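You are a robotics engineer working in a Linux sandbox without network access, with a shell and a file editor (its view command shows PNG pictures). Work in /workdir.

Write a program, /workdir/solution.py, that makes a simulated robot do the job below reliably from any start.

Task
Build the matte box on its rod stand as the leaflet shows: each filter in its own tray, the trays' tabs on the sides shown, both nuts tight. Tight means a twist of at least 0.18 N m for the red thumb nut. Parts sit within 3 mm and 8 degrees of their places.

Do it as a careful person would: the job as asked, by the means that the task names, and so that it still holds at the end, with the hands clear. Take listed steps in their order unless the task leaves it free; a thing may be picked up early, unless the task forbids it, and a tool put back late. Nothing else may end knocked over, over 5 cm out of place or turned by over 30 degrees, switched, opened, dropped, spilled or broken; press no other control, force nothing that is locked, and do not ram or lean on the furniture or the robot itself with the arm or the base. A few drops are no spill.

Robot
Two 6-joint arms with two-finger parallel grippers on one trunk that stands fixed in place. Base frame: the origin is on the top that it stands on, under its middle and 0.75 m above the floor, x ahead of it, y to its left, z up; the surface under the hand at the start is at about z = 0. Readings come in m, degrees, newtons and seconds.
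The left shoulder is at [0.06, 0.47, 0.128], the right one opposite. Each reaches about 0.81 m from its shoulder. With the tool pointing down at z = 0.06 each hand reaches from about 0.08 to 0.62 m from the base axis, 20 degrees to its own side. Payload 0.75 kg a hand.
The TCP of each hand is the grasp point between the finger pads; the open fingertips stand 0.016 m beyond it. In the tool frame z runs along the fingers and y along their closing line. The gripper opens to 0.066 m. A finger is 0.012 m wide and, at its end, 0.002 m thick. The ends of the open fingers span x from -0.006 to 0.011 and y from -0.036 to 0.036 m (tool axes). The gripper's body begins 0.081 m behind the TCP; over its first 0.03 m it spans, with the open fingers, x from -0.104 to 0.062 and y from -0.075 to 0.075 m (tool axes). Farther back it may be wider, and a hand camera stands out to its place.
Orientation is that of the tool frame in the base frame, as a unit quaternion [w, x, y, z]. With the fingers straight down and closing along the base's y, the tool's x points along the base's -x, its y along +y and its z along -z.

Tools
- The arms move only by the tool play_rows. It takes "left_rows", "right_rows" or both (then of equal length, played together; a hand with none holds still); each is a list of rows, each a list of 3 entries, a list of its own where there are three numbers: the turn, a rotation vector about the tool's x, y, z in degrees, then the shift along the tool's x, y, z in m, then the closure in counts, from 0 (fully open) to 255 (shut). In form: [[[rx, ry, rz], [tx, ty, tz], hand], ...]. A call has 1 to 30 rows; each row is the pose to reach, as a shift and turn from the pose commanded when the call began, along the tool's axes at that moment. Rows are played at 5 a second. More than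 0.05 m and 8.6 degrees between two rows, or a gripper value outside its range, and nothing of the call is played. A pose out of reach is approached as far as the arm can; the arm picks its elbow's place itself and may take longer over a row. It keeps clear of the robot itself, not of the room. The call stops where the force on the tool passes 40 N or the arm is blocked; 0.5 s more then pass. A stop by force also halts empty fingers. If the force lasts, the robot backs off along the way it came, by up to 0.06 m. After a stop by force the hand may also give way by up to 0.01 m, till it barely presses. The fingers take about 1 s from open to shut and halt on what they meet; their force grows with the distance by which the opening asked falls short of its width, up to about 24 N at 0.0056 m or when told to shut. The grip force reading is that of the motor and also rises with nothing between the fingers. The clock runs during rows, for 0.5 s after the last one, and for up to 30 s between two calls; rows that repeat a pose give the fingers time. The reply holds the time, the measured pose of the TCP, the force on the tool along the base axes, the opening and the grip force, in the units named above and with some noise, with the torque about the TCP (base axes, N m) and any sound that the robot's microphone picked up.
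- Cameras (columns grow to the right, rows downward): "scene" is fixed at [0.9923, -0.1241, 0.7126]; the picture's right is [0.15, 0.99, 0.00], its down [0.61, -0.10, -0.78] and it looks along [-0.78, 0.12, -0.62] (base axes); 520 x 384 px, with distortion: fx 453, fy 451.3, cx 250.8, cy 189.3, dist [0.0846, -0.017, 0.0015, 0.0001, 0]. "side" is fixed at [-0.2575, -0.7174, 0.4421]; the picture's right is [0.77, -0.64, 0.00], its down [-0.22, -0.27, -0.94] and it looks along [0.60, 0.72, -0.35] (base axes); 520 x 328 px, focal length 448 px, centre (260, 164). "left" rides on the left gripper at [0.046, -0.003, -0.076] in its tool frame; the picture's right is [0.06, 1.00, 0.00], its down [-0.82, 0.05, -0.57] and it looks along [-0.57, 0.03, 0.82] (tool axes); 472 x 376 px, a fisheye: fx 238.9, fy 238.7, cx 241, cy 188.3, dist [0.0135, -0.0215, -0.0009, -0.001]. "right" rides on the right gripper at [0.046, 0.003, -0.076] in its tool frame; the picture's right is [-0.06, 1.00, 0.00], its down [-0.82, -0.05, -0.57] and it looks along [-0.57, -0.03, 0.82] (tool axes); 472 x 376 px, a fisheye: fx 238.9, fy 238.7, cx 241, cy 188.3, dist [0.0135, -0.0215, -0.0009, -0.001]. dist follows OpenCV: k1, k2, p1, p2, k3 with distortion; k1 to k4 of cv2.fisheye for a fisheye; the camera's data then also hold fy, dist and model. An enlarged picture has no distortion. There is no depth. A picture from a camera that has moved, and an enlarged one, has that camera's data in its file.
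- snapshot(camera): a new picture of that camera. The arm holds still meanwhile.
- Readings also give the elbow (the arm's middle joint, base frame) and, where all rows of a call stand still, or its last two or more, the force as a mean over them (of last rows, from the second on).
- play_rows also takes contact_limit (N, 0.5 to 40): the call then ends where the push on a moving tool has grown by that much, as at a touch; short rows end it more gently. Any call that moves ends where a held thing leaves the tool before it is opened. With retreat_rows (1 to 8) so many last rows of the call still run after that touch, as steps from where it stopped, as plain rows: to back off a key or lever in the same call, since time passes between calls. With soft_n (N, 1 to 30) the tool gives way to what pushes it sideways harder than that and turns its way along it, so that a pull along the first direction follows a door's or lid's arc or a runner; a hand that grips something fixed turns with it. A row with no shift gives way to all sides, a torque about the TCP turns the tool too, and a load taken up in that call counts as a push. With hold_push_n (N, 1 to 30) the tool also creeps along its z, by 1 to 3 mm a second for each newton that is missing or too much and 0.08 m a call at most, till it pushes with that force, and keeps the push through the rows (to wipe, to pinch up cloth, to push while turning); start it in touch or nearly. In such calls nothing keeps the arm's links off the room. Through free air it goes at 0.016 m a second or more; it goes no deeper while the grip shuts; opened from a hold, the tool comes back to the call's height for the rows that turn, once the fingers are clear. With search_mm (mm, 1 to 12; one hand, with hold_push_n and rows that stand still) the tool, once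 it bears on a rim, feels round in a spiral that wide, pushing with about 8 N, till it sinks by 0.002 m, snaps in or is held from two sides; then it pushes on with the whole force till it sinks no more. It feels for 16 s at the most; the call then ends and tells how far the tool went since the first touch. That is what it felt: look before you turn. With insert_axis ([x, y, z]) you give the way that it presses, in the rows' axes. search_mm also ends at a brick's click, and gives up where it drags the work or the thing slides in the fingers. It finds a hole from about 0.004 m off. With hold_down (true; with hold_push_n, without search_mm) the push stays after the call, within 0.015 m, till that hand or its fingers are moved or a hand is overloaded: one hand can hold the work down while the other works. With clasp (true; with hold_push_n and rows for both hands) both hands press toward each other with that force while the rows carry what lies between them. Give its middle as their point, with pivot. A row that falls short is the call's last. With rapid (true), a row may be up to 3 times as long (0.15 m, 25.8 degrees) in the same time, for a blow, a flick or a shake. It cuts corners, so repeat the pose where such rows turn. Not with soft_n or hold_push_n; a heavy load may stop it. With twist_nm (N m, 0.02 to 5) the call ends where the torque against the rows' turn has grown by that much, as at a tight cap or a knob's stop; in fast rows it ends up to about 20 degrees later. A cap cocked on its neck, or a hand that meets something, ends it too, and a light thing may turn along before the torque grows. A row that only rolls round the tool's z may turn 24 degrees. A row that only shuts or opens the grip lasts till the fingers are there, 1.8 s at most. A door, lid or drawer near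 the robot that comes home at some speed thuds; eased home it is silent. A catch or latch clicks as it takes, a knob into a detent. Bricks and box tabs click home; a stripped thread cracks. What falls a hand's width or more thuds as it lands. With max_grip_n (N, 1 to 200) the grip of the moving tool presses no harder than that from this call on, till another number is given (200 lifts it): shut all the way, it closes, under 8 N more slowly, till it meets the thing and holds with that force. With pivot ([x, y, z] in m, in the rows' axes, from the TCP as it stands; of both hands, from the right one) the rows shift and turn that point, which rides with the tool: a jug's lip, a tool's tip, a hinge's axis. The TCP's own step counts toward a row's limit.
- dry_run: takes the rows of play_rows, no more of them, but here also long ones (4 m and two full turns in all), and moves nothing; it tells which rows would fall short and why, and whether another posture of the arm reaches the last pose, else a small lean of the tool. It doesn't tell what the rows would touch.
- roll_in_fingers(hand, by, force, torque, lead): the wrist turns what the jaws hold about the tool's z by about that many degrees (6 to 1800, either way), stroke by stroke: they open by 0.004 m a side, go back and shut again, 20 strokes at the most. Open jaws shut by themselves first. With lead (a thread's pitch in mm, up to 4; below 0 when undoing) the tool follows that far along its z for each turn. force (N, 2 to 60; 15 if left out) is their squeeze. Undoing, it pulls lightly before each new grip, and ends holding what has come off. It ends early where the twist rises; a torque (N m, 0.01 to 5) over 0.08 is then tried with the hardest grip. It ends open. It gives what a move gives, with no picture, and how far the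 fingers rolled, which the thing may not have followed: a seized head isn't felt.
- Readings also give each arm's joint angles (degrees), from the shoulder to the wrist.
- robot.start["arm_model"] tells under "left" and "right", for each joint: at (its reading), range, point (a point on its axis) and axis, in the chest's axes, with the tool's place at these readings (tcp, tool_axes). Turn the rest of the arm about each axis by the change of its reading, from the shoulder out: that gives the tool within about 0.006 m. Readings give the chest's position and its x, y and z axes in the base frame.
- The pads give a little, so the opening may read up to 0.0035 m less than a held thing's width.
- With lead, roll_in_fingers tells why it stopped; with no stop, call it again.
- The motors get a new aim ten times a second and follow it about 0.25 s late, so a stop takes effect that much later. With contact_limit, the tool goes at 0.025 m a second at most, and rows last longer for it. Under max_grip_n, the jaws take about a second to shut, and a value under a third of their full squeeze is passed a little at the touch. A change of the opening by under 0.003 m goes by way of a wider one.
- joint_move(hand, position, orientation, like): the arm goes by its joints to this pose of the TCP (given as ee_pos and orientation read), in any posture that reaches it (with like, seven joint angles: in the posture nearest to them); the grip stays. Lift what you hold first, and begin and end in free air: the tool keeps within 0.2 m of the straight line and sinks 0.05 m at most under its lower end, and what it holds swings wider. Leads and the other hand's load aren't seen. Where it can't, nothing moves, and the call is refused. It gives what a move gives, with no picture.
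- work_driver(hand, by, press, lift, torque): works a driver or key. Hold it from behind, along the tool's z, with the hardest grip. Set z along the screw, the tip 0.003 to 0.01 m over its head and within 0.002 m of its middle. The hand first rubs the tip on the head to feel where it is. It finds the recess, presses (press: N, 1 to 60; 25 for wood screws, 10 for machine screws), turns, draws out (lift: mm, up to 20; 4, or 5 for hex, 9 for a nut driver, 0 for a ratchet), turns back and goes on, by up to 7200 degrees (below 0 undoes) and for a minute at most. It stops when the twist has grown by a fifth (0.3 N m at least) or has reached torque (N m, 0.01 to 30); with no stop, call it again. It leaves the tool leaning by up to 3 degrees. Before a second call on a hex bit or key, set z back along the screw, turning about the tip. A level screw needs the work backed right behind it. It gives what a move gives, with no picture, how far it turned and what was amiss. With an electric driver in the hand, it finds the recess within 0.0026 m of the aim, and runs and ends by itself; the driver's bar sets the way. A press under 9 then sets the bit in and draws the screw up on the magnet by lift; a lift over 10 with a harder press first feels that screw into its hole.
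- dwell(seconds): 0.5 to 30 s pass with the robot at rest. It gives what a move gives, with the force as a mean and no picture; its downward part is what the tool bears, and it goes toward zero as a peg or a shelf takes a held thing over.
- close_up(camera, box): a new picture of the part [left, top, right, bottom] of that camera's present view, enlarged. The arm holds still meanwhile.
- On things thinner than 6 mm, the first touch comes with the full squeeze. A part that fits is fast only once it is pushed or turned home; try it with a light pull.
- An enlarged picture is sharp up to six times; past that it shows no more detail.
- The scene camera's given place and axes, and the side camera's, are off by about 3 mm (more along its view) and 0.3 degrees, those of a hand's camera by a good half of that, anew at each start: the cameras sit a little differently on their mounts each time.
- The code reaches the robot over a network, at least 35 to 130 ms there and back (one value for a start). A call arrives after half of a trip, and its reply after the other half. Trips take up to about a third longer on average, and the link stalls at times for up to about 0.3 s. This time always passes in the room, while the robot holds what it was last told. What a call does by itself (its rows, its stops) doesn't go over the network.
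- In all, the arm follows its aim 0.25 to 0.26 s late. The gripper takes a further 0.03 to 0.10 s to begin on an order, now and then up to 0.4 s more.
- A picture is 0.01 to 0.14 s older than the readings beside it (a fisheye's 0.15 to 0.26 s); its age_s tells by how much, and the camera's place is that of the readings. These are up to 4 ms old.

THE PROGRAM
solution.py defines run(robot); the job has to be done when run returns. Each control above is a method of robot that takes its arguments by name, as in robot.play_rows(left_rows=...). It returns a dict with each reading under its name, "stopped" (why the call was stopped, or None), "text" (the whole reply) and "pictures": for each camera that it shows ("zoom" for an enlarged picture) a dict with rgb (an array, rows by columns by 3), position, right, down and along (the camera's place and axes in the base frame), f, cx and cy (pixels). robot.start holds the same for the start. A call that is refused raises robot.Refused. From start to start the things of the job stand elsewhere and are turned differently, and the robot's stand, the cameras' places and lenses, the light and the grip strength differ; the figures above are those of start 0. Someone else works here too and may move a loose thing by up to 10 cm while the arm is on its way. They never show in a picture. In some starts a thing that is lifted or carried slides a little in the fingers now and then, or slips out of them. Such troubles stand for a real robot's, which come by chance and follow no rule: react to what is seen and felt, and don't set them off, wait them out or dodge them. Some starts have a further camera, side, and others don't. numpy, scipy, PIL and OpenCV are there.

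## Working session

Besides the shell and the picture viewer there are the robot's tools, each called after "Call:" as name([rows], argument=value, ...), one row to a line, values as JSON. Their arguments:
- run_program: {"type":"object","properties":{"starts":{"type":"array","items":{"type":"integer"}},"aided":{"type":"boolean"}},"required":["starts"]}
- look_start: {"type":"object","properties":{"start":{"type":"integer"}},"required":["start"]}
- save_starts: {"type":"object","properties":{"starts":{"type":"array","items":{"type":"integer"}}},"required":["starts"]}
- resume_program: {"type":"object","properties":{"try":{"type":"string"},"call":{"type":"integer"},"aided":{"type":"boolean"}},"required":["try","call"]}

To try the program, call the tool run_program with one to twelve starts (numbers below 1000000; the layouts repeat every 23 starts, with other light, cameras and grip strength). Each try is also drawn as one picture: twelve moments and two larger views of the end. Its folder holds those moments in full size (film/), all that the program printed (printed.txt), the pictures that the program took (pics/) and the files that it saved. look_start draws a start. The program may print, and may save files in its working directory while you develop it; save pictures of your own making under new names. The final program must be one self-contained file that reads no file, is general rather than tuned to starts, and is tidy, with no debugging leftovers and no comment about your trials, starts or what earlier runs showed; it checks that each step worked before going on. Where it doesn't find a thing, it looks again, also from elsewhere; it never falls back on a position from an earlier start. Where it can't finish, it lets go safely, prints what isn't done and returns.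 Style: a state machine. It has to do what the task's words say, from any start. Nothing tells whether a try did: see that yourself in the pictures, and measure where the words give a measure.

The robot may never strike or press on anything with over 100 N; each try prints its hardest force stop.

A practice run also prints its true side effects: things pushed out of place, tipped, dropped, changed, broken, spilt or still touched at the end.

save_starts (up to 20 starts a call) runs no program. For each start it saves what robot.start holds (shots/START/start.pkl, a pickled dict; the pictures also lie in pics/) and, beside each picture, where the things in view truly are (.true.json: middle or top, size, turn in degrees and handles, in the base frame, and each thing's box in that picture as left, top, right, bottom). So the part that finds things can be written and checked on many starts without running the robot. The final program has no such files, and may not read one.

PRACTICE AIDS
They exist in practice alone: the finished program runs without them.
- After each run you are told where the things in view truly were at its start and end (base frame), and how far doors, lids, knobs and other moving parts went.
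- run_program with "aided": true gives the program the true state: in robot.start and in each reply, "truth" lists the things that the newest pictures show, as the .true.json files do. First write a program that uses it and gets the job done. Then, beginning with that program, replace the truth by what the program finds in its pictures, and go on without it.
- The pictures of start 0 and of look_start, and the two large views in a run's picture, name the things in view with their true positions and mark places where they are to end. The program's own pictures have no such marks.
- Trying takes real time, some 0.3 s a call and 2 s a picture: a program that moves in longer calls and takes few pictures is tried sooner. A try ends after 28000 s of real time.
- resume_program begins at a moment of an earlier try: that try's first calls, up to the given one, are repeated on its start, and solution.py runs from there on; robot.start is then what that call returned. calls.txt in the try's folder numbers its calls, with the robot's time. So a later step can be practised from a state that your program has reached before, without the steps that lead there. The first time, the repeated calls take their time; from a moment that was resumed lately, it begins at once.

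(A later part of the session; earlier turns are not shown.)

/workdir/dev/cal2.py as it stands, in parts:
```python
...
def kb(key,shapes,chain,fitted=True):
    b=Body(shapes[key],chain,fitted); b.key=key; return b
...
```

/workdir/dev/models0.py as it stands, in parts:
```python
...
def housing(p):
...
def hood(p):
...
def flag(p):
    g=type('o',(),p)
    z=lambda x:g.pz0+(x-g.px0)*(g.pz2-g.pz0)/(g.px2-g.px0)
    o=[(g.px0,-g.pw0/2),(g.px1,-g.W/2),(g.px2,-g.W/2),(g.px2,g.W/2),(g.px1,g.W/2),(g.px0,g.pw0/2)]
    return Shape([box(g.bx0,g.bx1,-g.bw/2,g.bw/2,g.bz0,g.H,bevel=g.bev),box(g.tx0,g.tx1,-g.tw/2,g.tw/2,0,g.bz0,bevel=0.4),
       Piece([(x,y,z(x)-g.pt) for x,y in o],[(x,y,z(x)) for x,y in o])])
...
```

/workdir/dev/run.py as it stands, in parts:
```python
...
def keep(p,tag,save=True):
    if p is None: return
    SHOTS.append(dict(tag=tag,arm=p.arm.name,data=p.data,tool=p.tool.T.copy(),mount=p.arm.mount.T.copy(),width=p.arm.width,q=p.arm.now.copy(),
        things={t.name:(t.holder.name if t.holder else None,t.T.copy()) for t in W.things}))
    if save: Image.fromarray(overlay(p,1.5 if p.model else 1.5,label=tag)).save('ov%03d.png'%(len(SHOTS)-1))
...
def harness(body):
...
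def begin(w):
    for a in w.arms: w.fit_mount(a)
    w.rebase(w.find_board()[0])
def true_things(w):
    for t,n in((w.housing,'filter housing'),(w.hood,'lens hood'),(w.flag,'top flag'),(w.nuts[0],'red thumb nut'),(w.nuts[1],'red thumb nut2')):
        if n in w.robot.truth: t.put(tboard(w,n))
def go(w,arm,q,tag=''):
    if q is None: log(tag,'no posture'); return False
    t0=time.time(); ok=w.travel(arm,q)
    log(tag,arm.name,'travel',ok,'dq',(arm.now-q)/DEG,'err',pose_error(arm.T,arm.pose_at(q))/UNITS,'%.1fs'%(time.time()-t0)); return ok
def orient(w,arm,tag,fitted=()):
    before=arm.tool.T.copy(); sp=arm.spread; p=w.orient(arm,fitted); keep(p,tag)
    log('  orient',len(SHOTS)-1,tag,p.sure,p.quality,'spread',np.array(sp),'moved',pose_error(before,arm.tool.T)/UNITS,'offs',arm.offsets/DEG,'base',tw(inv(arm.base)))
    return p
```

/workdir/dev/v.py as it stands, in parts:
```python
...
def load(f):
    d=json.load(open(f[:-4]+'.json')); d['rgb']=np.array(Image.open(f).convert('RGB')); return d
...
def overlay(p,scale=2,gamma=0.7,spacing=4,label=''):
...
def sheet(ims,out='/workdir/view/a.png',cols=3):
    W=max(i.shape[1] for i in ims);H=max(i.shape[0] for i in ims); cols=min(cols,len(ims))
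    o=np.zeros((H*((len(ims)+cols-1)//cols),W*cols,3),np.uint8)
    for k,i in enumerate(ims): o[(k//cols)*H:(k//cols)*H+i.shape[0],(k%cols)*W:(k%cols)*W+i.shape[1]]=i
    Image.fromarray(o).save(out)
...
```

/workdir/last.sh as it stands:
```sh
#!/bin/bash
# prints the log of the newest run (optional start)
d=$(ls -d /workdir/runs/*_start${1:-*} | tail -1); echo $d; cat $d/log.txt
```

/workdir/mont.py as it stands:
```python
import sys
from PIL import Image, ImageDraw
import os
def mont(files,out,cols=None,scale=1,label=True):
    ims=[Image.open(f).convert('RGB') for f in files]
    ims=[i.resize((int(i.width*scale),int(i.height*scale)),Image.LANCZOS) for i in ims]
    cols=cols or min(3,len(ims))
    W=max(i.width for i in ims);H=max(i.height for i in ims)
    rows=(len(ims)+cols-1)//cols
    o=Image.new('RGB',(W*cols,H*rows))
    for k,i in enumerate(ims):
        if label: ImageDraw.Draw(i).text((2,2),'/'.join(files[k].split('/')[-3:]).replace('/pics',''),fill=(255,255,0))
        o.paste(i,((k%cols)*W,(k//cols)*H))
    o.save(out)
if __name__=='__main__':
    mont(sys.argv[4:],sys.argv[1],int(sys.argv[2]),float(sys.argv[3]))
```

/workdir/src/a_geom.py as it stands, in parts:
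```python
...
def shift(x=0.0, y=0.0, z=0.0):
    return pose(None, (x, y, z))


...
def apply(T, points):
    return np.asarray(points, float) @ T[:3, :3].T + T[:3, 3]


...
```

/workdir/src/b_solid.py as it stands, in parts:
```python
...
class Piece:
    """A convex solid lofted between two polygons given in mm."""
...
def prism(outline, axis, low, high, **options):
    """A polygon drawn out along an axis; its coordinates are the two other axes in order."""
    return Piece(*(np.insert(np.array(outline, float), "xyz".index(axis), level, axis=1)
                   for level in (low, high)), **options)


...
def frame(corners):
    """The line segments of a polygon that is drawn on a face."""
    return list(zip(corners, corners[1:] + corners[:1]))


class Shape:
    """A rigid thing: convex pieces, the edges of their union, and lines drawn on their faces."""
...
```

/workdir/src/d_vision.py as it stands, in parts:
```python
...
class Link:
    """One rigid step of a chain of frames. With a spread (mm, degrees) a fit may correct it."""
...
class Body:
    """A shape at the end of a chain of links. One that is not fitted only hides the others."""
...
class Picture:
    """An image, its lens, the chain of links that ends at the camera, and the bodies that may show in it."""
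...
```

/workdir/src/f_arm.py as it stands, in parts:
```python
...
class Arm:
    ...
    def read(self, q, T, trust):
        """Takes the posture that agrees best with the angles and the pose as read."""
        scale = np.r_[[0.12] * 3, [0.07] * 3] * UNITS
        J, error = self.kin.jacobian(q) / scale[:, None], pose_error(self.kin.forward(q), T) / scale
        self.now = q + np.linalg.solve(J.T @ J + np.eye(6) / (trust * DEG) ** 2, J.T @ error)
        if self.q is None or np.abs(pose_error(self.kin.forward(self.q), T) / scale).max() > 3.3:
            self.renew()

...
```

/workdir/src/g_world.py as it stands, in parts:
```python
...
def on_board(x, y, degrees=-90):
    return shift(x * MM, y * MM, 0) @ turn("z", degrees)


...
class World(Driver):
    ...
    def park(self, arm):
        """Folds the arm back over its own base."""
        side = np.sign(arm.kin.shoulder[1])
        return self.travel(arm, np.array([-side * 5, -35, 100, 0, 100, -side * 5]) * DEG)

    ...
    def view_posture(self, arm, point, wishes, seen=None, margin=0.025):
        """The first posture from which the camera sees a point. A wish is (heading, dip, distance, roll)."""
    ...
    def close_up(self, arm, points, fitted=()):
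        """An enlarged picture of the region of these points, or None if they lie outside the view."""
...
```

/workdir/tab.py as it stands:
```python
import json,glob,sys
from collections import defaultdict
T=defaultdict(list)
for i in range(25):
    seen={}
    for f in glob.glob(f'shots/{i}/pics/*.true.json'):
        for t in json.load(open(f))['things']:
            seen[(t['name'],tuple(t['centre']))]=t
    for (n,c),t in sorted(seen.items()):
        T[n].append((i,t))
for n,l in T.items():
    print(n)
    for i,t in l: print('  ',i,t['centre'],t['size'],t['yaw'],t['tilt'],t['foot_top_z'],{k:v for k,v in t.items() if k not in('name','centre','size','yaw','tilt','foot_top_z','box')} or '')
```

```bash
cd /workdir && python3 tab.py 2>/dev/null | awk '/^top flag/{f=1} /^lens hood/{f=1} /^matte box kit/{f=0} /^matte box leaf/{f=1} /^orange/{f=0} /^red/{f=1} /^rod/{f=0} /^yellow/{f=0} f' | awk '!/^  /{print; n=0; next} {if($1<23) print}' | cut -c1-100 | awk '/^matte box leaf/{k=1; print; getline; print; next} /^[a-z]/{k=0} !k'
```

```text
lens hood
   0 [0.156, -0.339, 0.072] [0.064, 0.156, 0.122] -105.0 0 [0.011, 0.133] 
   1 [0.183, -0.308, 0.072] [0.064, 0.156, 0.122] 167.0 0 [0.011, 0.133] 
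   2 [0.155, -0.272, 0.069] [0.064, 0.156, 0.122] -126.0 5 [0.0, 0.137] 
   3 [0.074, -0.238, 0.067] [0.064, 0.156, 0.122] 33.0 9 [-0.001, 0.135] 
   4 [0.185, -0.35, 0.071] [0.064, 0.156, 0.122] -116.0 7 [0.0, 0.142] 
   5 [0.142, -0.347, 0.072] [0.064, 0.156, 0.122] -104.0 0 [0.011, 0.133] 
   6 [0.201, -0.318, 0.072] [0.064, 0.156, 0.122] 109.0 0 [0.011, 0.133] 
   7 [0.16, -0.246, 0.072] [0.064, 0.156, 0.122] 48.0 0 [0.011, 0.133] 
   8 [0.215, -0.399, 0.072] [0.064, 0.156, 0.122] 53.0 0 [0.011, 0.133] 
   9 [0.228, -0.294, 0.072] [0.064, 0.156, 0.122] 87.0 0 [0.011, 0.133] 
   10 [0.21, -0.297, 0.072] [0.064, 0.156, 0.122] -112.0 0 [0.011, 0.133] 
   11 [0.172, -0.317, 0.072] [0.064, 0.156, 0.122] 40.0 0 [0.011, 0.133] 
   12 [0.293, -0.254, 0.072] [0.064, 0.156, 0.122] 92.0 0 [0.011, 0.133] 
   13 [0.156, -0.313, 0.072] [0.064, 0.156, 0.122] -158.0 0 [0.011, 0.133] 
   14 [0.275, -0.426, 0.072] [0.064, 0.156, 0.122] 109.0 0 [0.011, 0.133] 
   15 [0.167, -0.327, 0.072] [0.064, 0.156, 0.122] 10.0 0 [0.011, 0.133] 
   16 [0.264, -0.363, 0.072] [0.064, 0.156, 0.122] -156.0 0 [0.011, 0.133] 
   17 [0.275, -0.351, 0.072] [0.064, 0.156, 0.122] -2.0 0 [0.011, 0.133] 
   18 [0.185, -0.24, 0.072] [0.064, 0.156, 0.122] 3.0 0 [0.011, 0.133] 
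   19 [0.126, -0.237, 0.07] [0.064, 0.156, 0.122] -53.0 9 [-0.003, 0.143] 
   20 [0.125, -0.312, 0.072] [0.064, 0.156, 0.122] -94.0 0 [0.011, 0.133] 
   21 [0.173, -0.287, 0.072] [0.064, 0.156, 0.122] -7.0 0 [0.011, 0.133] 
   22 [0.24, -0.387, 0.072] [0.064, 0.156, 0.122] 0.0 0 [0.011, 0.133] 
matte box leaflet
   0 [0.566, -0.07, 0.144] [0.42, 0.193, 0.265] -90.0 0 [0.011, 0.276] 
red thumb nut
   0 [0.169, -0.033, 0.018] [0.026, 0.026, 0.014] 107.0 0 [0.011, 0.025] 
   0 [0.385, -0.092, 0.018] [0.026, 0.026, 0.014] -67.0 0 [0.011, 0.025] 
   1 [0.38, -0.103, 0.018] [0.026, 0.026, 0.014] -100.0 0 [0.011, 0.025] 
   1 [0.383, -0.019, 0.018] [0.026, 0.026, 0.014] -116.0 0 [0.011, 0.025] 
   2 [0.236, -0.377, 0.018] [0.026, 0.026, 0.014] -173.0 0 [0.011, 0.025] 
   2 [0.439, -0.108, 0.018] [0.026, 0.026, 0.014] 33.0 0 [0.011, 0.025] 
   3 [0.161, -0.023, 0.018] [0.026, 0.026, 0.014] -130.0 0 [0.011, 0.025] 
   3 [0.216, -0.173, 0.018] [0.026, 0.026, 0.014] 95.0 0 [0.011, 0.025] 
   4 [0.262, -0.005, 0.018] [0.026, 0.026, 0.014] -18.0 0 [0.011, 0.025] 
   4 [0.427, -0.071, 0.018] [0.026, 0.026, 0.014] -71.0 0 [0.011, 0.025] 
   5 [0.351, -0.092, 0.018] [0.026, 0.026, 0.014] -146.0 0 [0.011, 0.025] 
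   5 [0.386, 0.038, 0.018] [0.026, 0.026, 0.014] 134.0 0 [0.011, 0.025] 
   6 [0.129, -0.167, 0.007] [0.026, 0.026, 0.014] 12.0 0 [0.0, 0.014] 
   6 [0.288, -0.215, 0.018] [0.026, 0.026, 0.014] 142.0 0 [0.011, 0.025] 
   7 [0.329, 0.013, 0.018] [0.026, 0.026, 0.014] -67.0 0 [0.011, 0.025] 
   7 [0.377, -0.185, 0.018] [0.026, 0.026, 0.014] -165.0 0 [0.011, 0.025] 
   8 [0.183, -0.277, 0.01] [0.026, 0.026, 0.014] -50.0 19 [-0.003, 0.023] 
   8 [0.25, -0.26, 0.018] [0.026, 0.026, 0.014] -171.0 0 [0.011, 0.025] 
   9 [0.463, -0.3, 0.018] [0.026, 0.026, 0.014] -116.0 0 [0.011, 0.025] 
   9 [0.489, 0.033, 0.018] [0.026, 0.026, 0.014] 165.0 0 [0.011, 0.025] 
   10 [0.198, -0.01, 0.018] [0.026, 0.026, 0.014] -109.0 0 [0.011, 0.025] 
   10 [0.392, -0.08, 0.018] [0.026, 0.026, 0.014] 39.0 0 [0.011, 0.025] 
   11 [0.135, -0.103, 0.013] [0.026, 0.026, 0.014] 78.0 90 [-0.001, 0.027] 
   11 [0.354, -0.253, 0.018] [0.026, 0.026, 0.014] 34.0 0 [0.011, 0.025] 
   12 [0.101, -0.169, 0.018] [0.026, 0.026, 0.014] 121.0 0 [0.011, 0.025] 
   12 [0.328, -0.067, 0.018] [0.026, 0.026, 0.014] 42.0 0 [0.011, 0.025] 
   13 [0.388, 0.129, 0.018] [0.026, 0.026, 0.014] -16.0 0 [0.011, 0.025] 
   13 [0.427, 0.075, 0.018] [0.026, 0.026, 0.014] 160.0 0 [0.011, 0.025] 
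   14 [0.177, -0.243, 0.013] [0.026, 0.026, 0.014] -88.0 90 [-0.003, 0.029] 
   14 [0.331, -0.266, 0.018] [0.026, 0.026, 0.014] 18.0 0 [0.011, 0.025] 
   15 [0.231, -0.215, 0.018] [0.026, 0.026, 0.014] -109.0 0 [0.011, 0.025] 
   15 [0.241, -0.286, 0.018] [0.026, 0.026, 0.014] 83.0 0 [0.011, 0.025] 
   16 [0.418, 0.168, 0.018] [0.026, 0.026, 0.014] -166.0 0 [0.011, 0.025] 
   16 [0.451, -0.087, 0.018] [0.026, 0.026, 0.014] 113.0 0 [0.011, 0.025] 
   17 [0.129, -0.262, 0.007] [0.026, 0.026, 0.014] 149.0 0 [0.0, 0.014] 
   17 [0.207, -0.129, 0.018] [0.026, 0.026, 0.014] 119.0 0 [0.011, 0.025] 
   18 [0.37, 0.137, 0.018] [0.026, 0.026, 0.014] 97.0 0 [0.011, 0.025] 
   18 [0.439, -0.186, 0.018] [0.026, 0.026, 0.014] 19.0 0 [0.011, 0.025] 
   19 [0.202, -0.004, 0.018] [0.026, 0.026, 0.014] 24.0 0 [0.011, 0.025] 
   19 [0.286, -0.349, 0.018] [0.026, 0.026, 0.014] 8.0 0 [0.011, 0.025] 
   20 [0.356, 0.058, 0.018] [0.026, 0.026, 0.014] -12.0 0 [0.011, 0.025] 
   20 [0.378, -0.161, 0.018] [0.026, 0.026, 0.014] 143.0 0 [0.011, 0.025] 
   21 [0.403, -0.04, 0.018] [0.026, 0.026, 0.014] -30.0 0 [0.011, 0.025] 
   21 [0.425, -0.152, 0.018] [0.026, 0.026, 0.014] 34.0 0 [0.011, 0.025] 
   22 [0.106, -0.321, 0.018] [0.026, 0.026, 0.014] -68.0 0 [0.011, 0.025] 
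   22 [0.264, 0.28, 0.012] [0.026, 0.026, 0.014] 23.0 45 [-0.005, 0.029] 
top flag
   0 [0.415, -0.342, 0.035] [0.09, 0.15, 0.048] -90.0 0 [0.011, 0.059] 
   1 [0.44, -0.404, 0.027] [0.09, 0.15, 0.048] 72.0 22 [-0.024, 0.078] 
   2 [0.366, -0.38, 0.018] [0.09, 0.15, 0.048] -48.0 27 [-0.031, 0.067] 
   3 [0.346, -0.391, 0.009] [0.09, 0.15, 0.048] -114.0 36 [-0.037, 0.055] 
   4 [0.465, -0.392, 0.035] [0.09, 0.15, 0.048] -90.0 0 [0.011, 0.059] 
   5 [0.365, -0.342, 0.035] [0.09, 0.15, 0.048] -90.0 0 [0.011, 0.059] 
   6 [0.397, -0.274, 0.019] [0.09, 0.15, 0.048] -175.0 26 [-0.03, 0.067] 
   7 [0.318, -0.294, 0.035] [0.09, 0.15, 0.048] -4.0 2 [0.008, 0.062] 
   8 [0.457, -0.475, 0.009] [0.09, 0.15, 0.048] -89.0 36 [-0.037, 0.055] 
   9 [0.271, -0.445, 0.012] [0.09, 0.15, 0.048] -70.0 34 [-0.038, 0.061] 
   10 [0.422, -0.44, 0.012] [0.09, 0.15, 0.048] -30.0 33 [-0.039, 0.062] 
   11 [0.462, -0.429, 0.009] [0.09, 0.15, 0.048] -74.0 36 [-0.037, 0.055] 
   12 [0.224, -0.397, 0.008] [0.09, 0.15, 0.048] 88.0 23 [-0.031, 0.048] 
   13 [0.375, -0.422, 0.021] [0.09, 0.15, 0.048] 23.0 24 [-0.037, 0.078] 
   14 [0.465, -0.392, 0.035] [0.09, 0.15, 0.048] -90.0 0 [0.011, 0.059] 
   15 [0.371, -0.317, 0.028] [0.09, 0.15, 0.048] -12.0 24 [-0.03, 0.085] 
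   16 [0.502, -0.409, 0.024] [0.09, 0.15, 0.048] 156.0 26 [-0.036, 0.083] 
   17 [0.415, -0.342, 0.035] [0.09, 0.15, 0.048] -90.0 0 [0.011, 0.059] 
   18 [0.415, -0.342, 0.035] [0.09, 0.15, 0.048] -90.0 0 [0.011, 0.059] 
   19 [0.41, -0.426, 0.022] [0.09, 0.15, 0.048] 63.0 24 [-0.035, 0.079] 
   20 [0.406, -0.394, 0.028] [0.09, 0.15, 0.048] 111.0 7 [-0.001, 0.058] 
   21 [0.383, -0.405, 0.025] [0.09, 0.15, 0.048] 33.0 25 [-0.033, 0.082] 
   22 [0.365, -0.342, 0.035] [0.09, 0.15, 0.048] -90.0 0 [0.011, 0.059] 
```

```bash
cd /workdir && ls runs/005_start0/pics/*.png | sed -n '15,32p'; python3 mont.py view/a.png 4 0.8 runs/005_start0/pics/019_*.png runs/005_start0/pics/023_*.png runs/005_start0/pics/029_*.png runs/005_start0/pics/030_*.png runs/016_start0/ov002.png runs/016_start0/ov005.png runs/016_start0/ov006.png runs/016_start0/ov008.png
```

```text
runs/005_start0/pics/019_zoom.png
runs/005_start0/pics/020_zoom.png
runs/005_start0/pics/022_right.png
runs/005_start0/pics/023_zoom.png
runs/005_start0/pics/024_zoom.png
runs/005_start0/pics/028_right.png
runs/005_start0/pics/029_zoom.png
runs/005_start0/pics/030_zoom.png
runs/005_start0/pics/034_left.png
runs/005_start0/pics/035_zoom.png
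runs/005_start0/pics/036_zoom.png
runs/005_start0/pics/038_left.png
runs/005_start0/pics/039_zoom.png
runs/005_start0/pics/042_left.png
runs/005_start0/pics/043_zoom.png
```

View /workdir/view/a.png

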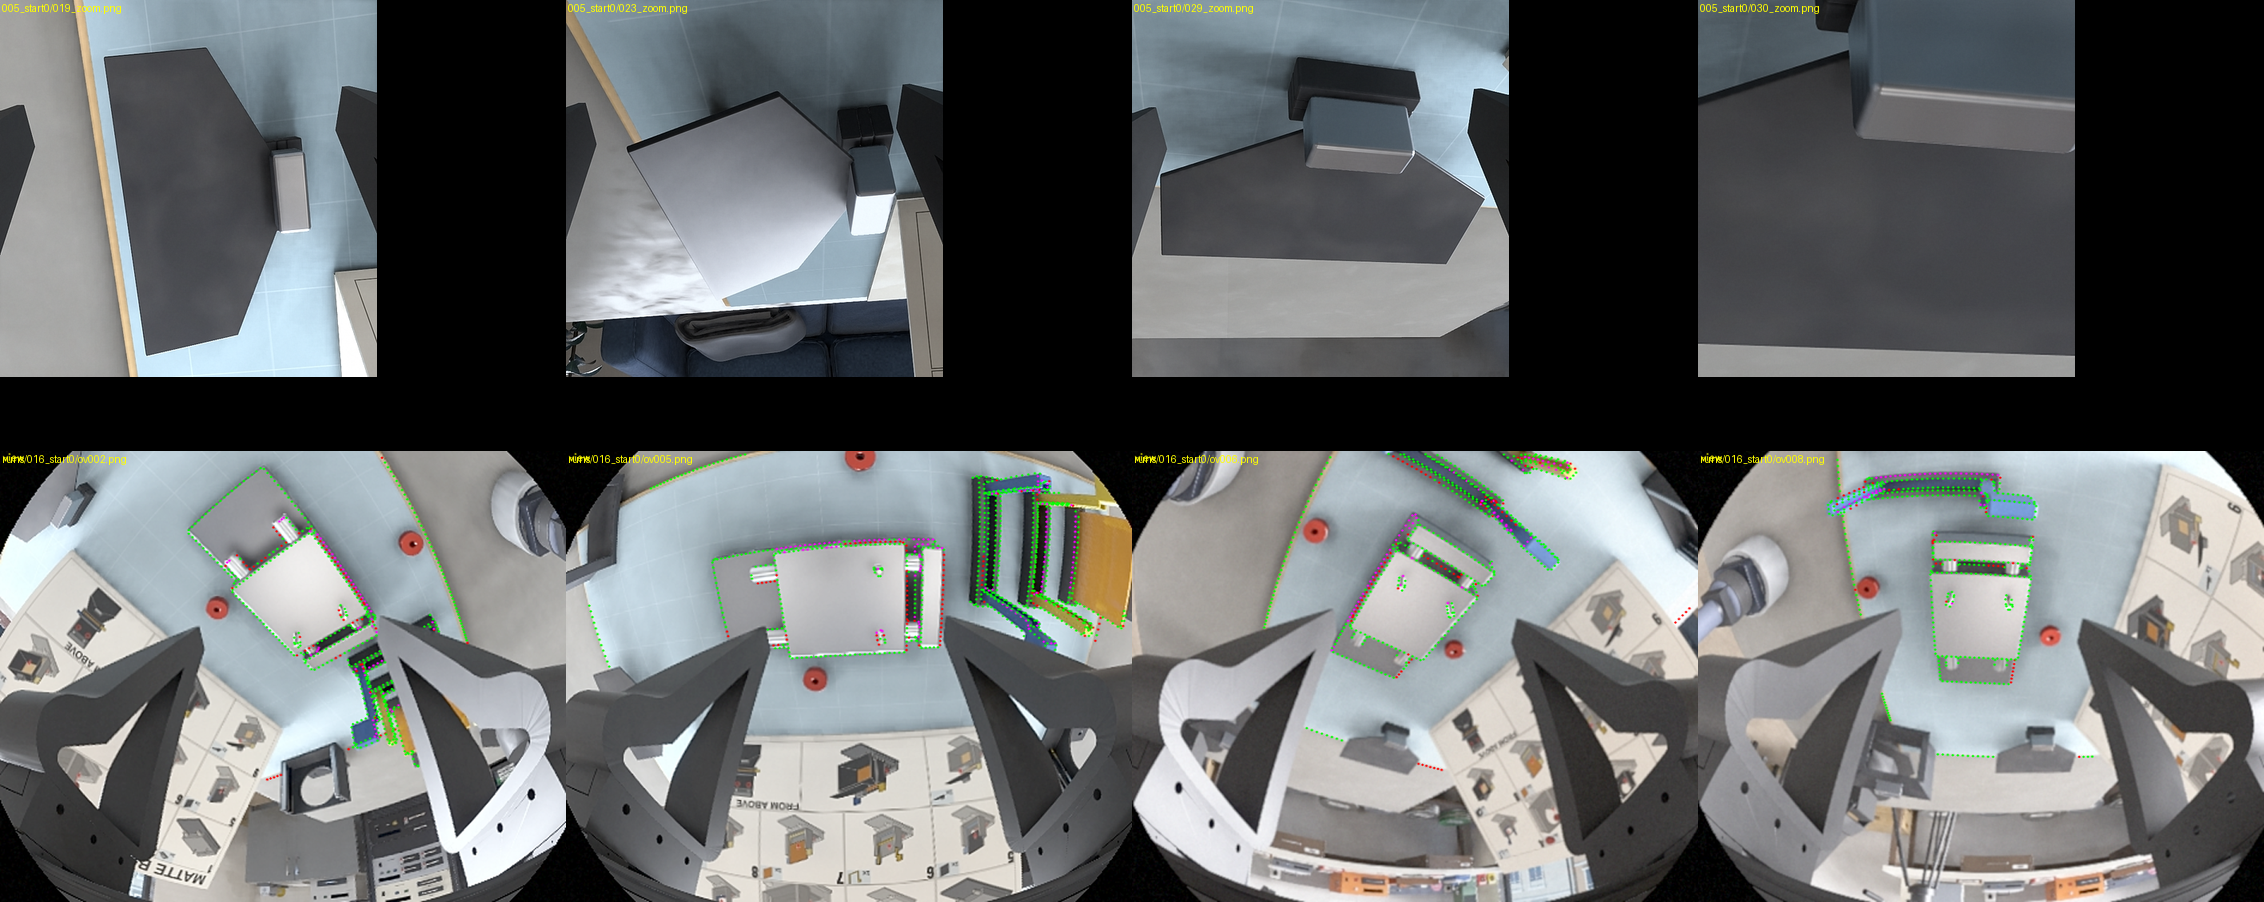

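```bash
cd /workdir && cat >> dev/run.py <<'EOF'
def ball(P,r): return np.array(P)+r*np.vstack([np.eye(3),-np.eye(3)])
def photo(w,arm,P,az,dip,d,radii,tag,fitted=(),margin=0.02):
    wishes=[(az+da,dip+dd,d+e,ro) for e in(0,.03,.06) for dd in(0,8,16) for da in(0,-12,12) for ro in (0,)]
    if not go(w,arm,w.view_posture(arm,np.array(P),wishes,margin=margin),'%s %d %d'%(tag,az,dip)): return
    orient(w,arm,tag,fitted)
    for r in radii:
        P2,r=(r if isinstance(r,tuple) else (P,r))
        keep(w.close_up(arm,ball(P2,r),fitted),tag+' zoom')
EOF
cat > solution.py <<'EOF'
exec(open('/workdir/dev/run.py').read())
def body(w):
    begin(w); true_things(w)
    L,R=w.arms
    S=np.array([-0.11,0.03,0.03])
    for arm in w.arms: orient(w,arm,'start')
    w.park(L)
    photo(w,R,S,60,60,.3,[],'stand')
    H=np.array([0.010,-0.245,0.02]); F=w.flag.middle
    s0=abs(F[1]+0.272)<0.01
    if s0:
        for az,dip in((0,15),(20,40),(60,20),(90,60),(-40,35),(0,85)): photo(w,R,F,az,dip,.2,[0.085,(H,0.035)],'flag')
    else:
        for az,dip in((0,40),(60,30),(90,60),(0,85)): photo(w,R,H,az,dip,.2,[((0.01,-0.265,0.015),0.06)],'holder')
        for az,dip in((0,20),(60,20),(100,20),(40,70)): photo(w,R,F,az,dip,.2,[0.085],'flag')
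    T=w.hood.T
    for az,dip in((0,88),(60,60),(90,70)): photo(w,R,apply(T,[0,0,.11]),az,dip,.15,[0.03,(w.hood.middle,0.1)],'hood')
    N=min((n.middle for n in w.nuts),key=lambda p:p[1]) if not s0 else min((n.middle for n in w.nuts),key=lambda p:p[0])
    for az,dip in((70,20),(50,45),(60,85)): photo(w,R,N,az,dip,.14,[0.02],'nut')
    w.park(R)
    photo(w,L,S,-60,60,.3,[],'stand')
    T=w.housing.T
    for az,dip in((0,88),(-50,75),(-90,60),(-20,50)): photo(w,L,apply(T,[0.03,0,.08]),az,dip,.2,[(w.housing.middle,0.085),(apply(T,[0.03,0.055,.1]),0.025),(apply(T,[0.03,-0.055,.1]),0.025)],'housing')
    w.park(L)
run=harness(body)
EOF
```

```text
(no output)
```

Call:
run_program(starts=[0,12], aided=true)

```text
start 0: the program ran to its end; ended at 112 s after 79 calls; force stops 0; side effects: none; picture: runs/017_start0/film.png
truly, at the start (base frame, m): filter housing middle [0.484, 0.279, 0.064], turned -92.0 degrees; blue filter tray middle [0.256, 0.08, 0.076], turned -90.0 degrees; yellow filter tray middle [0.234, 0.138, 0.076], turned 90.0 degrees; grey square filter middle [0.245, 0.242, 0.061], turned -90.0 degrees; orange square filter middle [0.245, 0.192, 0.061], turned -90.0 degrees; lens hood middle [0.156, -0.339, 0.072], turned -105.0 degrees; top flag middle [0.415, -0.342, 0.035], turned -90.0 degrees; red thumb nut middle [0.385, -0.092, 0.018], turned -67.0 degrees; red thumb nut middle [0.169, -0.033, 0.018], turned 107.0 degrees; rod stand middle [0.295, -0.075, 0.042], turned -90.0 degrees; matte box kit board middle [0.405, -0.07, 0.024], turned -90.0 degrees; matte box leaflet middle [0.566, -0.07, 0.144], turned -90.0 degrees
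truly, at the end (base frame, m): filter housing middle [0.484, 0.279, 0.064], turned -92.0 degrees; blue filter tray middle [0.256, 0.08, 0.076], turned -90.0 degrees; yellow filter tray middle [0.234, 0.138, 0.076], turned 90.0 degrees; grey square filter middle [0.245, 0.242, 0.061], turned -90.0 degrees; orange square filter middle [0.245, 0.192, 0.061], turned -90.0 degrees; lens hood middle [0.156, -0.339, 0.072], turned -105.0 degrees; top flag middle [0.415, -0.342, 0.035], turned -90.0 degrees; red thumb nut middle [0.385, -0.092, 0.018], turned -67.0 degrees; red thumb nut middle [0.169, -0.033, 0.018], turned 107.0 degrees

start 12: the program ran to its end; ended at 105 s after 68 calls; force stops 0; side effects: none; picture: runs/017_start12/film.png
truly, at the start (base frame, m): filter housing middle [0.447, 0.235, 0.064], turned -62.0 degrees; blue filter tray middle [0.206, 0.08, 0.076], turned -90.0 degrees; yellow filter tray middle [0.184, 0.138, 0.076], turned 90.0 degrees; grey square filter middle [0.195, 0.242, 0.061], turned -90.0 degrees; orange square filter middle [0.195, 0.192, 0.061], turned -90.0 degrees; lens hood middle [0.293, -0.254, 0.072], turned 92.0 degrees; top flag middle [0.224, -0.397, 0.008], turned 88.0 degrees; red thumb nut middle [0.101, -0.169, 0.018], turned 121.0 degrees; red thumb nut middle [0.328, -0.067, 0.018], turned 42.0 degrees; matte box leaflet middle [0.516, -0.07, 0.144], turned -90.0 degrees; rod stand middle [0.245, -0.075, 0.042], turned -90.0 degrees; matte box kit board middle [0.355, -0.07, 0.024], turned -90.0 degrees
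truly, at the end (base frame, m): filter housing middle [0.447, 0.235, 0.064], turned -62.0 degrees; blue filter tray middle [0.206, 0.08, 0.076], turned -90.0 degrees; yellow filter tray middle [0.184, 0.138, 0.076], turned 90.0 degrees; grey square filter middle [0.195, 0.242, 0.061], turned -90.0 degrees; orange square filter middle [0.195, 0.192, 0.061], turned -90.0 degrees; lens hood middle [0.293, -0.254, 0.072], turned 92.0 degrees; top flag middle [0.224, -0.397, 0.008], turned 88.0 degrees; red thumb nut middle [0.101, -0.169, 0.018], turned 121.0 degrees; red thumb nut middle [0.328, -0.067, 0.018], turned 42.0 degrees
```

```bash
cd /workdir && ./last.sh 0 | cut -c1-150 | grep -v "travel True"; ./last.sh 12 | cut -c1-150| grep -v "travel True"
```

```text
/workdir/runs/017_start0
  orient 0 start True (0.79, 247) spread [20.5   4.13] moved [ 5.06 -1.48 -0.1  -2.48  1.21 -0.13] offs [ 1.04 -0.16  0.07 -2.37 -0.79  0.1 ] base [40
  orient 1 start True (0.9, 167) spread [22.8   4.17] moved [ 4.44  2.08  3.44 -3.05  0.55 -4.41] offs [0. 0. 0. 0. 0. 0.] base [405.12 -65.36  11.03 
  orient 2 stand True (0.81, 211) spread [20.32  4.73] moved [ 5.25 -3.19  4.16 -1.83  1.12 -3.63] offs [-0.31  0.36 -1.17 -0.42  2.79  3.4 ] base [40
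  orient 3 flag True (0.81, 27) spread [7.02 1.13] moved [ 0.97  3.07 -1.49  0.32  0.53  0.91] offs [-0.31  0.36 -1.17 -0.42  2.79  3.4 ] base [401.58
  orient 6 flag True (0.96, 47) spread [7.75 0.89] moved [ 3.42  1.53 -2.22  0.2   0.74  0.38] offs [-0.31  0.36 -1.17 -0.42  2.79  3.4 ] base [401.58
  orient 9 flag True (0.86, 90) spread [9.2  1.41] moved [ 3.55  1.07  0.18 -1.18  2.33  0.41] offs [-0.31  0.36 -1.17 -0.42  2.79  3.4 ] base [401.58
  orient 12 flag True (0.87, 222) spread [8.   0.73] moved [ 2.47  2.66  0.47 -0.64  0.13  0.1 ] offs [ 0.17  0.22 -1.04 -0.88  2.75  4.22] base [400.
  orient 15 flag True (0.93, 29) spread [2.7  0.65] moved [-0.11 -0.03 -1.71  0.27  0.57 -0.23] offs [ 0.17  0.22 -1.04 -0.88  2.75  4.22] base [400.8
  orient 18 flag True (0.97, 67) spread [2.59 0.63] moved [ 2.31  2.24 -0.71 -0.28 -0.39  0.13] offs [ 0.17  0.22 -1.04 -0.88  2.75  4.22] base [400.8
  orient 21 hood True (0.96, 48) spread [2.9  0.64] moved [ 2.64 -0.63  0.11 -0.11 -0.28  0.06] offs [ 0.17  0.22 -1.04 -0.88  2.75  4.22] base [400.8
  orient 24 hood True (0.91, 196) spread [3.28 0.58] moved [ 1.26  0.22  0.55 -0.32 -0.28 -0.07] offs [ 0.27  0.3  -1.15 -1.06  2.84  4.37] base [400.
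  orient 27 hood True (0.86, 213) spread [2.21 0.48] moved [ 1.6  -0.35 -0.2   0.06  0.22  0.09] offs [ 0.29  0.29 -1.12 -1.08  2.85  4.41] base [400.
  orient 30 nut True (0.52, 300) spread [3.81 0.77] moved [-1.09 -4.64  3.11 -0.78  0.21  0.38] offs [ 0.3   0.01 -0.54 -1.1   2.44  4.43] base [400.4
  orient 32 nut True (0.75, 346) spread [1.86 0.42] moved [ 1.84 -0.64 -2.26 -0.45  0.5   0.4 ] offs [ 0.33  0.03 -0.49 -1.07  2.49  4.44] base [400.1
  orient 34 nut True (0.89, 255) spread [2.22 0.5 ] moved [ 1.2   1.21 -2.47  0.01  0.41 -0.2 ] offs [ 0.28  0.19 -0.63 -1.01  2.51  4.35] base [400.3
  orient 36 stand True (0.77, 214) spread [2.88 0.63] moved [-5.04 -1.22  2.61 -0.61 -1.19 -0.44] offs [-0.24 -0.43  0.53 -1.74 -1.41 -0.35] base [400
  orient 37 housing False (0.75, 24) spread [4.47 0.65] moved [0. 0. 0. 0. 0. 0.] offs [-0.24 -0.43  0.53 -1.74 -1.41 -0.35] base [400.73 -68.89   8.6
  orient 41 housing True (0.54, 113) spread [3.99 0.59] moved [ 3.87  3.06  9.11  0.61  1.38 -0.34] offs [ 0.25 -0.04 -0.16 -2.04 -0.88  0.31] base [4
  orient 45 housing True (0.63, 122) spread [2.76 0.54] moved [ 0.99  0.97  1.41  0.54  0.21 -0.5 ] offs [ 0.29  0.23 -0.69 -1.9  -0.44  0.55] base [4
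  orient 49 housing True (0.85, 27) spread [2.5  0.54] moved [ 0.84  1.83  0.85  0.23 -0.26 -0.46] offs [ 0.29  0.23 -0.69 -1.9  -0.44  0.55] base [40
END real 202 s, robot 112 s, calls 79
/workdir/runs/017_start12
  orient 0 start True (0.73, 136) spread [21.2   4.11] moved [ 6.55 -4.92  3.26 -0.44 -0.65  1.78] offs [-0.1  -0.21 -0.14  0.25 -0.42 -0.01] base [34
  orient 1 start True (0.68, 97) spread [22.42  4.15] moved [-13.32   3.97  -7.39  -1.24   0.69  -2.48] offs [0. 0. 0. 0. 0. 0.] base [343.4  -65.57  
  orient 2 stand True (0.8, 234) spread [19.09  4.74] moved [-15.94  -0.16   8.76   0.22   4.82  -4.49] offs [-1.63 -0.11 -1.34  4.34  2.58  1.24] bas
  orient 3 holder True (0.89, 44) spread [7.34 0.82] moved [ 1.3  -0.11 -2.67  0.54  1.82  0.66] offs [-1.63 -0.11 -1.34  4.34  2.58  1.24] base [352.
  orient 5 holder True (0.95, 64) spread [8.96 1.16] moved [-4.22 -2.2  -8.82  0.55  1.29  0.22] offs [-1.63 -0.11 -1.34  4.34  2.58  1.24] base [352.
  orient 7 holder True (0.82, 198) spread [8.11 0.7 ] moved [-4.39  1.66 -1.7  -0.55 -0.17  0.49] offs [-1.3  -0.57 -0.78  3.84  2.36  1.19] base [352
  orient 9 holder True (0.85, 54) spread [2.66 0.63] moved [ 0.17  2.08 -1.62  0.11  0.16  0.2 ] offs [-1.3  -0.57 -0.78  3.84  2.36  1.19] base [352.
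flag 0 20 no posture
flag 60 20 no posture
  orient 11 flag True (0.74, 91) spread [3.56 0.74] moved [-2.12 -1.33 -2.14  0.14  0.84  0.28] offs [-1.3  -0.57 -0.78  3.84  2.36  1.19] base [352.4
  orient 13 flag True (0.76, 34) spread [2.94 0.58] moved [ 0.9  -0.47 -4.93 -0.43  0.58  1.38] offs [-1.3  -0.57 -0.78  3.84  2.36  1.19] base [352.4
  orient 15 hood True (0.83, 112) spread [2.53 0.64] moved [ 1.91  1.49 -1.2   0.14  0.28 -0.03] offs [-1.42 -0.47 -0.81  3.99  2.31  1.02] base [352.
  orient 18 hood True (0.8, 85) spread [2.38 0.54] moved [-0.81  1.32  1.57 -0.04  0.02 -0.25] offs [-1.4  -0.37 -1.01  3.98  2.43  1.04] base [352.4 
  orient 21 hood True (0.8, 232) spread [2.   0.47] moved [ 2.26  1.29 -0.6  -0.06  0.42  0.49] offs [-1.42 -0.29 -1.09  4.01  2.48  0.96] base [352.2
  orient 24 nut True (0.62, 217) spread [4.09 0.78] moved [-1.03 -1.61  0.41 -1.16  0.39  0.22] offs [-1.54 -0.26 -0.64  4.16  1.91  0.67] base [352.2
  orient 26 nut True (0.73, 238) spread [1.93 0.43] moved [-1.51 -0.52  0.25  0.54  0.03 -0.03] offs [-1.5  -0.2  -0.71  4.17  1.89  0.77] base [352.6
  orient 28 nut True (0.93, 122) spread [2.16 0.51] moved [ 1.58 -0.57  1.57  0.19  0.16  0.39] offs [-1.51 -0.34 -0.61  4.14  1.87  0.73] base [352.5
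  orient 30 stand False (0.38, 203) spread [2.99 0.63] moved [-0.34  0.99  0.11  0.01  0.01  0.06] offs [-0.07 -0.06 -0.09  0.4  -0.58 -1.91] base [35
housing 0 88 no posture
  orient 31 housing True (0.65, 72) spread [3.82 0.62] moved [ 0.32  4.31 10.46  0.12 -0.45 -0.48] offs [ 0.37 -0.35 -0.21  0.31 -0.51 -1.14] base [35
  orient 35 housing True (0.68, 109) spread [2.79 0.57] moved [1.56 2.86 1.52 0.65 0.06 0.39] offs [ 0.45 -0.2  -0.55  0.43 -0.31 -1.1 ] base [353.56 
  orient 39 housing True (0.69, 29) spread [2.56 0.56] moved [ 0.52  0.46  0.64  0.04 -0.19  0.05] offs [ 0.45 -0.2  -0.55  0.43 -0.31 -1.1 ] base [35
END real 185 s, robot 105 s, calls 68
```

```bash
cd /workdir && cat >> dev/run.py <<'EOF'
def recs(n,s): return pickle.load(open('/workdir/runs/%03d_start%d/recs.pkl'%(n,s),'rb'))
def raw(sh,ks,scale=1.0,gamma=0.65,cols=4,out='/workdir/view/a.png'):
    ims=[]
    for k in ks:
        im=(255*(np.asarray(sh[k]['data']['rgb'])/255.)**gamma).astype(np.uint8); im=cv2.resize(im,None,fx=scale,fy=scale,interpolation=cv2.INTER_AREA)
        cv2.putText(im,'%d %s'%(k,sh[k]['tag']),(3,12),cv2.FONT_HERSHEY_SIMPLEX,0.42,(255,255,0),1,cv2.LINE_AA); ims.append(im)
    sheet(ims,out,cols)
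EOF
python3 -c "
exec(open('dev/run.py').read())
a=recs(17,0)['shots']; b=recs(17,12)['shots']
raw(a+b,[4,5,7,8,10,11,16,17,len(a)+4,len(a)+6,len(a)+10,len(a)+12],0.9)
"
```

```text
(no output)
```

View /workdir/view/a.png

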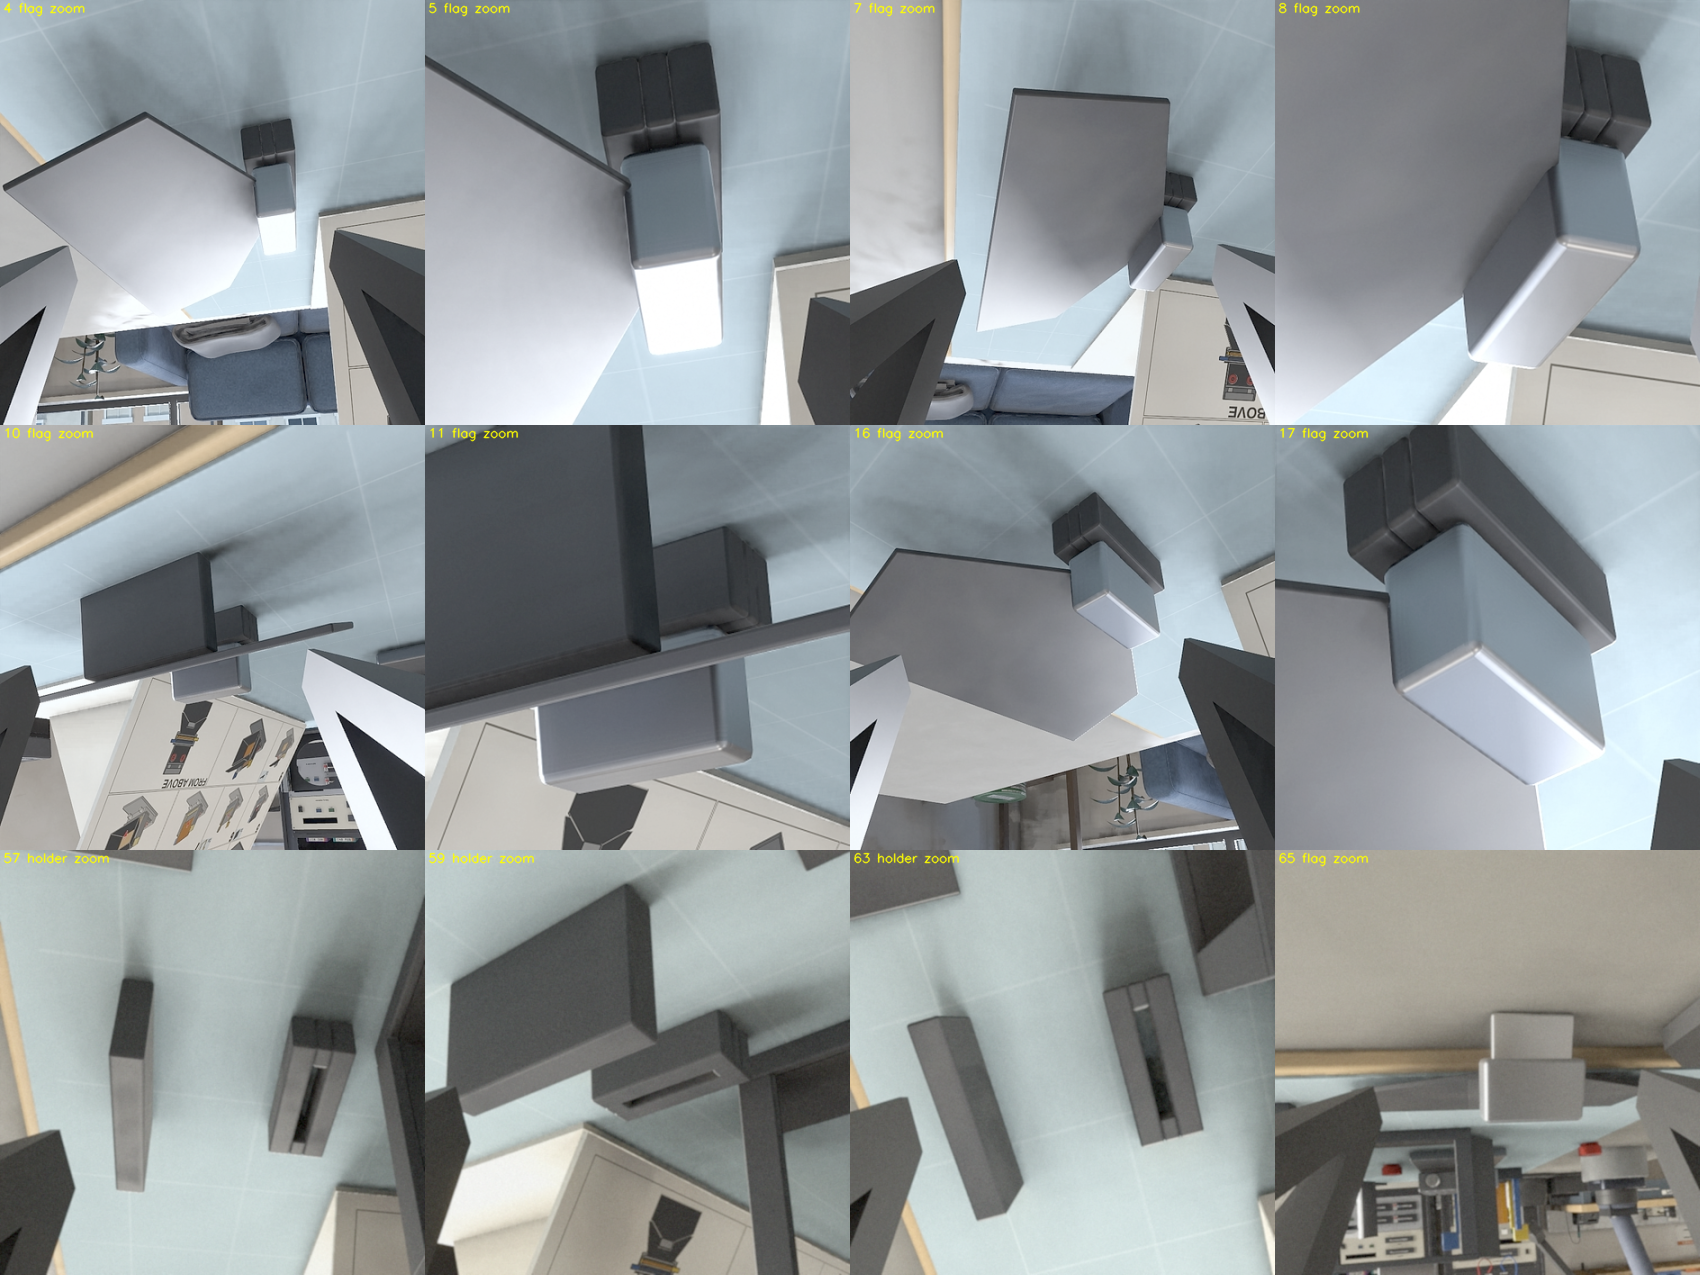

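```bash
cd /workdir && cat >> dev/run.py <<'EOF'
def fixed_bodies():
    B=[Body(BOARD,[]),Body(STAND,[Link(on_board(-110,-5))])]
    for y,a,s,r in((150,-90,TRAY,TRAY_RACK),(208,90,TRAY,TRAY_RACK),(262,-90,FILTER,FILTER_RACK),(312,-90,FILTER,FILTER_RACK)):
        B+=[Body(s,[Link(on_board(-160,y,a))]),Body(r,[Link(on_board(-160,y,a))])]
    return B
def mkpics(sh,ks,extra,spread=(2.5,0.5),fixed=True):
    links={}; out=[]
    for k in ks:
        s=sh[k]; j=k
        while sh[j]['tag'].endswith('zoom'): j-=1
        if j not in links: links[j]=Link(sh[j]['tool'],spread)
        l=links[j]; d=Link(inv(sh[j]['tool'])@s['tool']) if j!=k and gap(sh[j]['tool'],s['tool'])[0]<0.0 else Link(np.eye(4))
        fing=[Body(FINGERS[u],[l,Link(shift(0,u*s['width']/2,0))],False) for u in SIDES]
        p=Picture(s['data'],[l,d,Link(s['mount'])],(fixed_bodies() if fixed else [])+extra+fing); p.k=k; out.append(p)
    return out
EOF
cat > dev/c_flag.py <<'EOF'
exec(open('/workdir/dev/run.py').read())
a=recs(17,0)['shots']; b=recs(17,12)['shots']
P=dict(b0=-45,b1=-33,bw=18,bz0=18,bz1=48,tt=1.5,tw=15,p0=22,pm=10,pz0=21,pz1=36,pt=2.5,hl=44,hw=15,hh=16,hs=4.5,hsl=33,ry=-296,rl=60,rw=6,rh=28,hy=-233,lx0=65,lx1=165,lz=262)
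def B(p):
    g=type('o',(),p); c=(g.b0+g.b1)/2
    out=[(g.b1,-g.p0),(g.pm,-75),(45,-75),(45,75),(g.pm,75),(g.b1,g.p0)]
    z=lambda x:g.pz0+(g.pz1-g.pz0)*(x+33)/78
    flag=Shape([box(g.b0,g.b1,-g.bw,g.bw,g.bz0,g.bz1,bevel=1.3),box(c-g.tt,c+g.tt,-g.tw,g.tw,0,g.bz0,bevel=0.4),Piece(*([(x,y,z(x)+t) for x,y in out] for t in(0,g.pt)))])
    fix=Shape([box(10-g.hl/2,10+g.hl/2,g.hy-g.hw/2,g.hy+g.hw/2,0,g.hh,bevel=0.8),box(10-g.rl/2,10+g.rl/2,g.ry-g.rw/2,g.ry+g.rw/2,0,g.rh,bevel=0.8)],
        frame([(10-g.hsl/2,g.hy-g.hs/2,g.hh),(10+g.hsl/2,g.hy-g.hs/2,g.hh),(10+g.hsl/2,g.hy+g.hs/2,g.hh),(10-g.hsl/2,g.hy+g.hs/2,g.hh)]))
    leaf=Shape([prism([(g.lx0,0),(g.lx0+3,0),(g.lx1+3,g.lz),(g.lx1,g.lz)],'y',-210,210)])
    return dict(flag=flag,fix=fix,leaf=leaf)
S=B(P)
fl=Link(on_board(10,-272),(0.4,0.3))
hood0=Body(HOOD,[Link(a[0]['things']['hood'][1],(2,1))]); hood12=Body(HOOD,[Link(b[0]['things']['hood'][1],(2,1))])
pa=mkpics(a,range(3,21),[kb('flag',S,[fl]),kb('fix',S,[]),kb('leaf',S,[]),hood0])
pb=mkpics(b,range(3,11),[kb('fix',S,[]),kb('leaf',S,[]),hood12])
if __name__=='__main__':
    sheet([overlay(p,0.9) for p in pa if p.k in(4,5,10,11,16,17,19,20)]+[overlay(p,0.9) for p in pb if p.k in(4,6,8,10)],cols=4)
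EOF
python3 dev/c_flag.py
```

```text
(no output)
```

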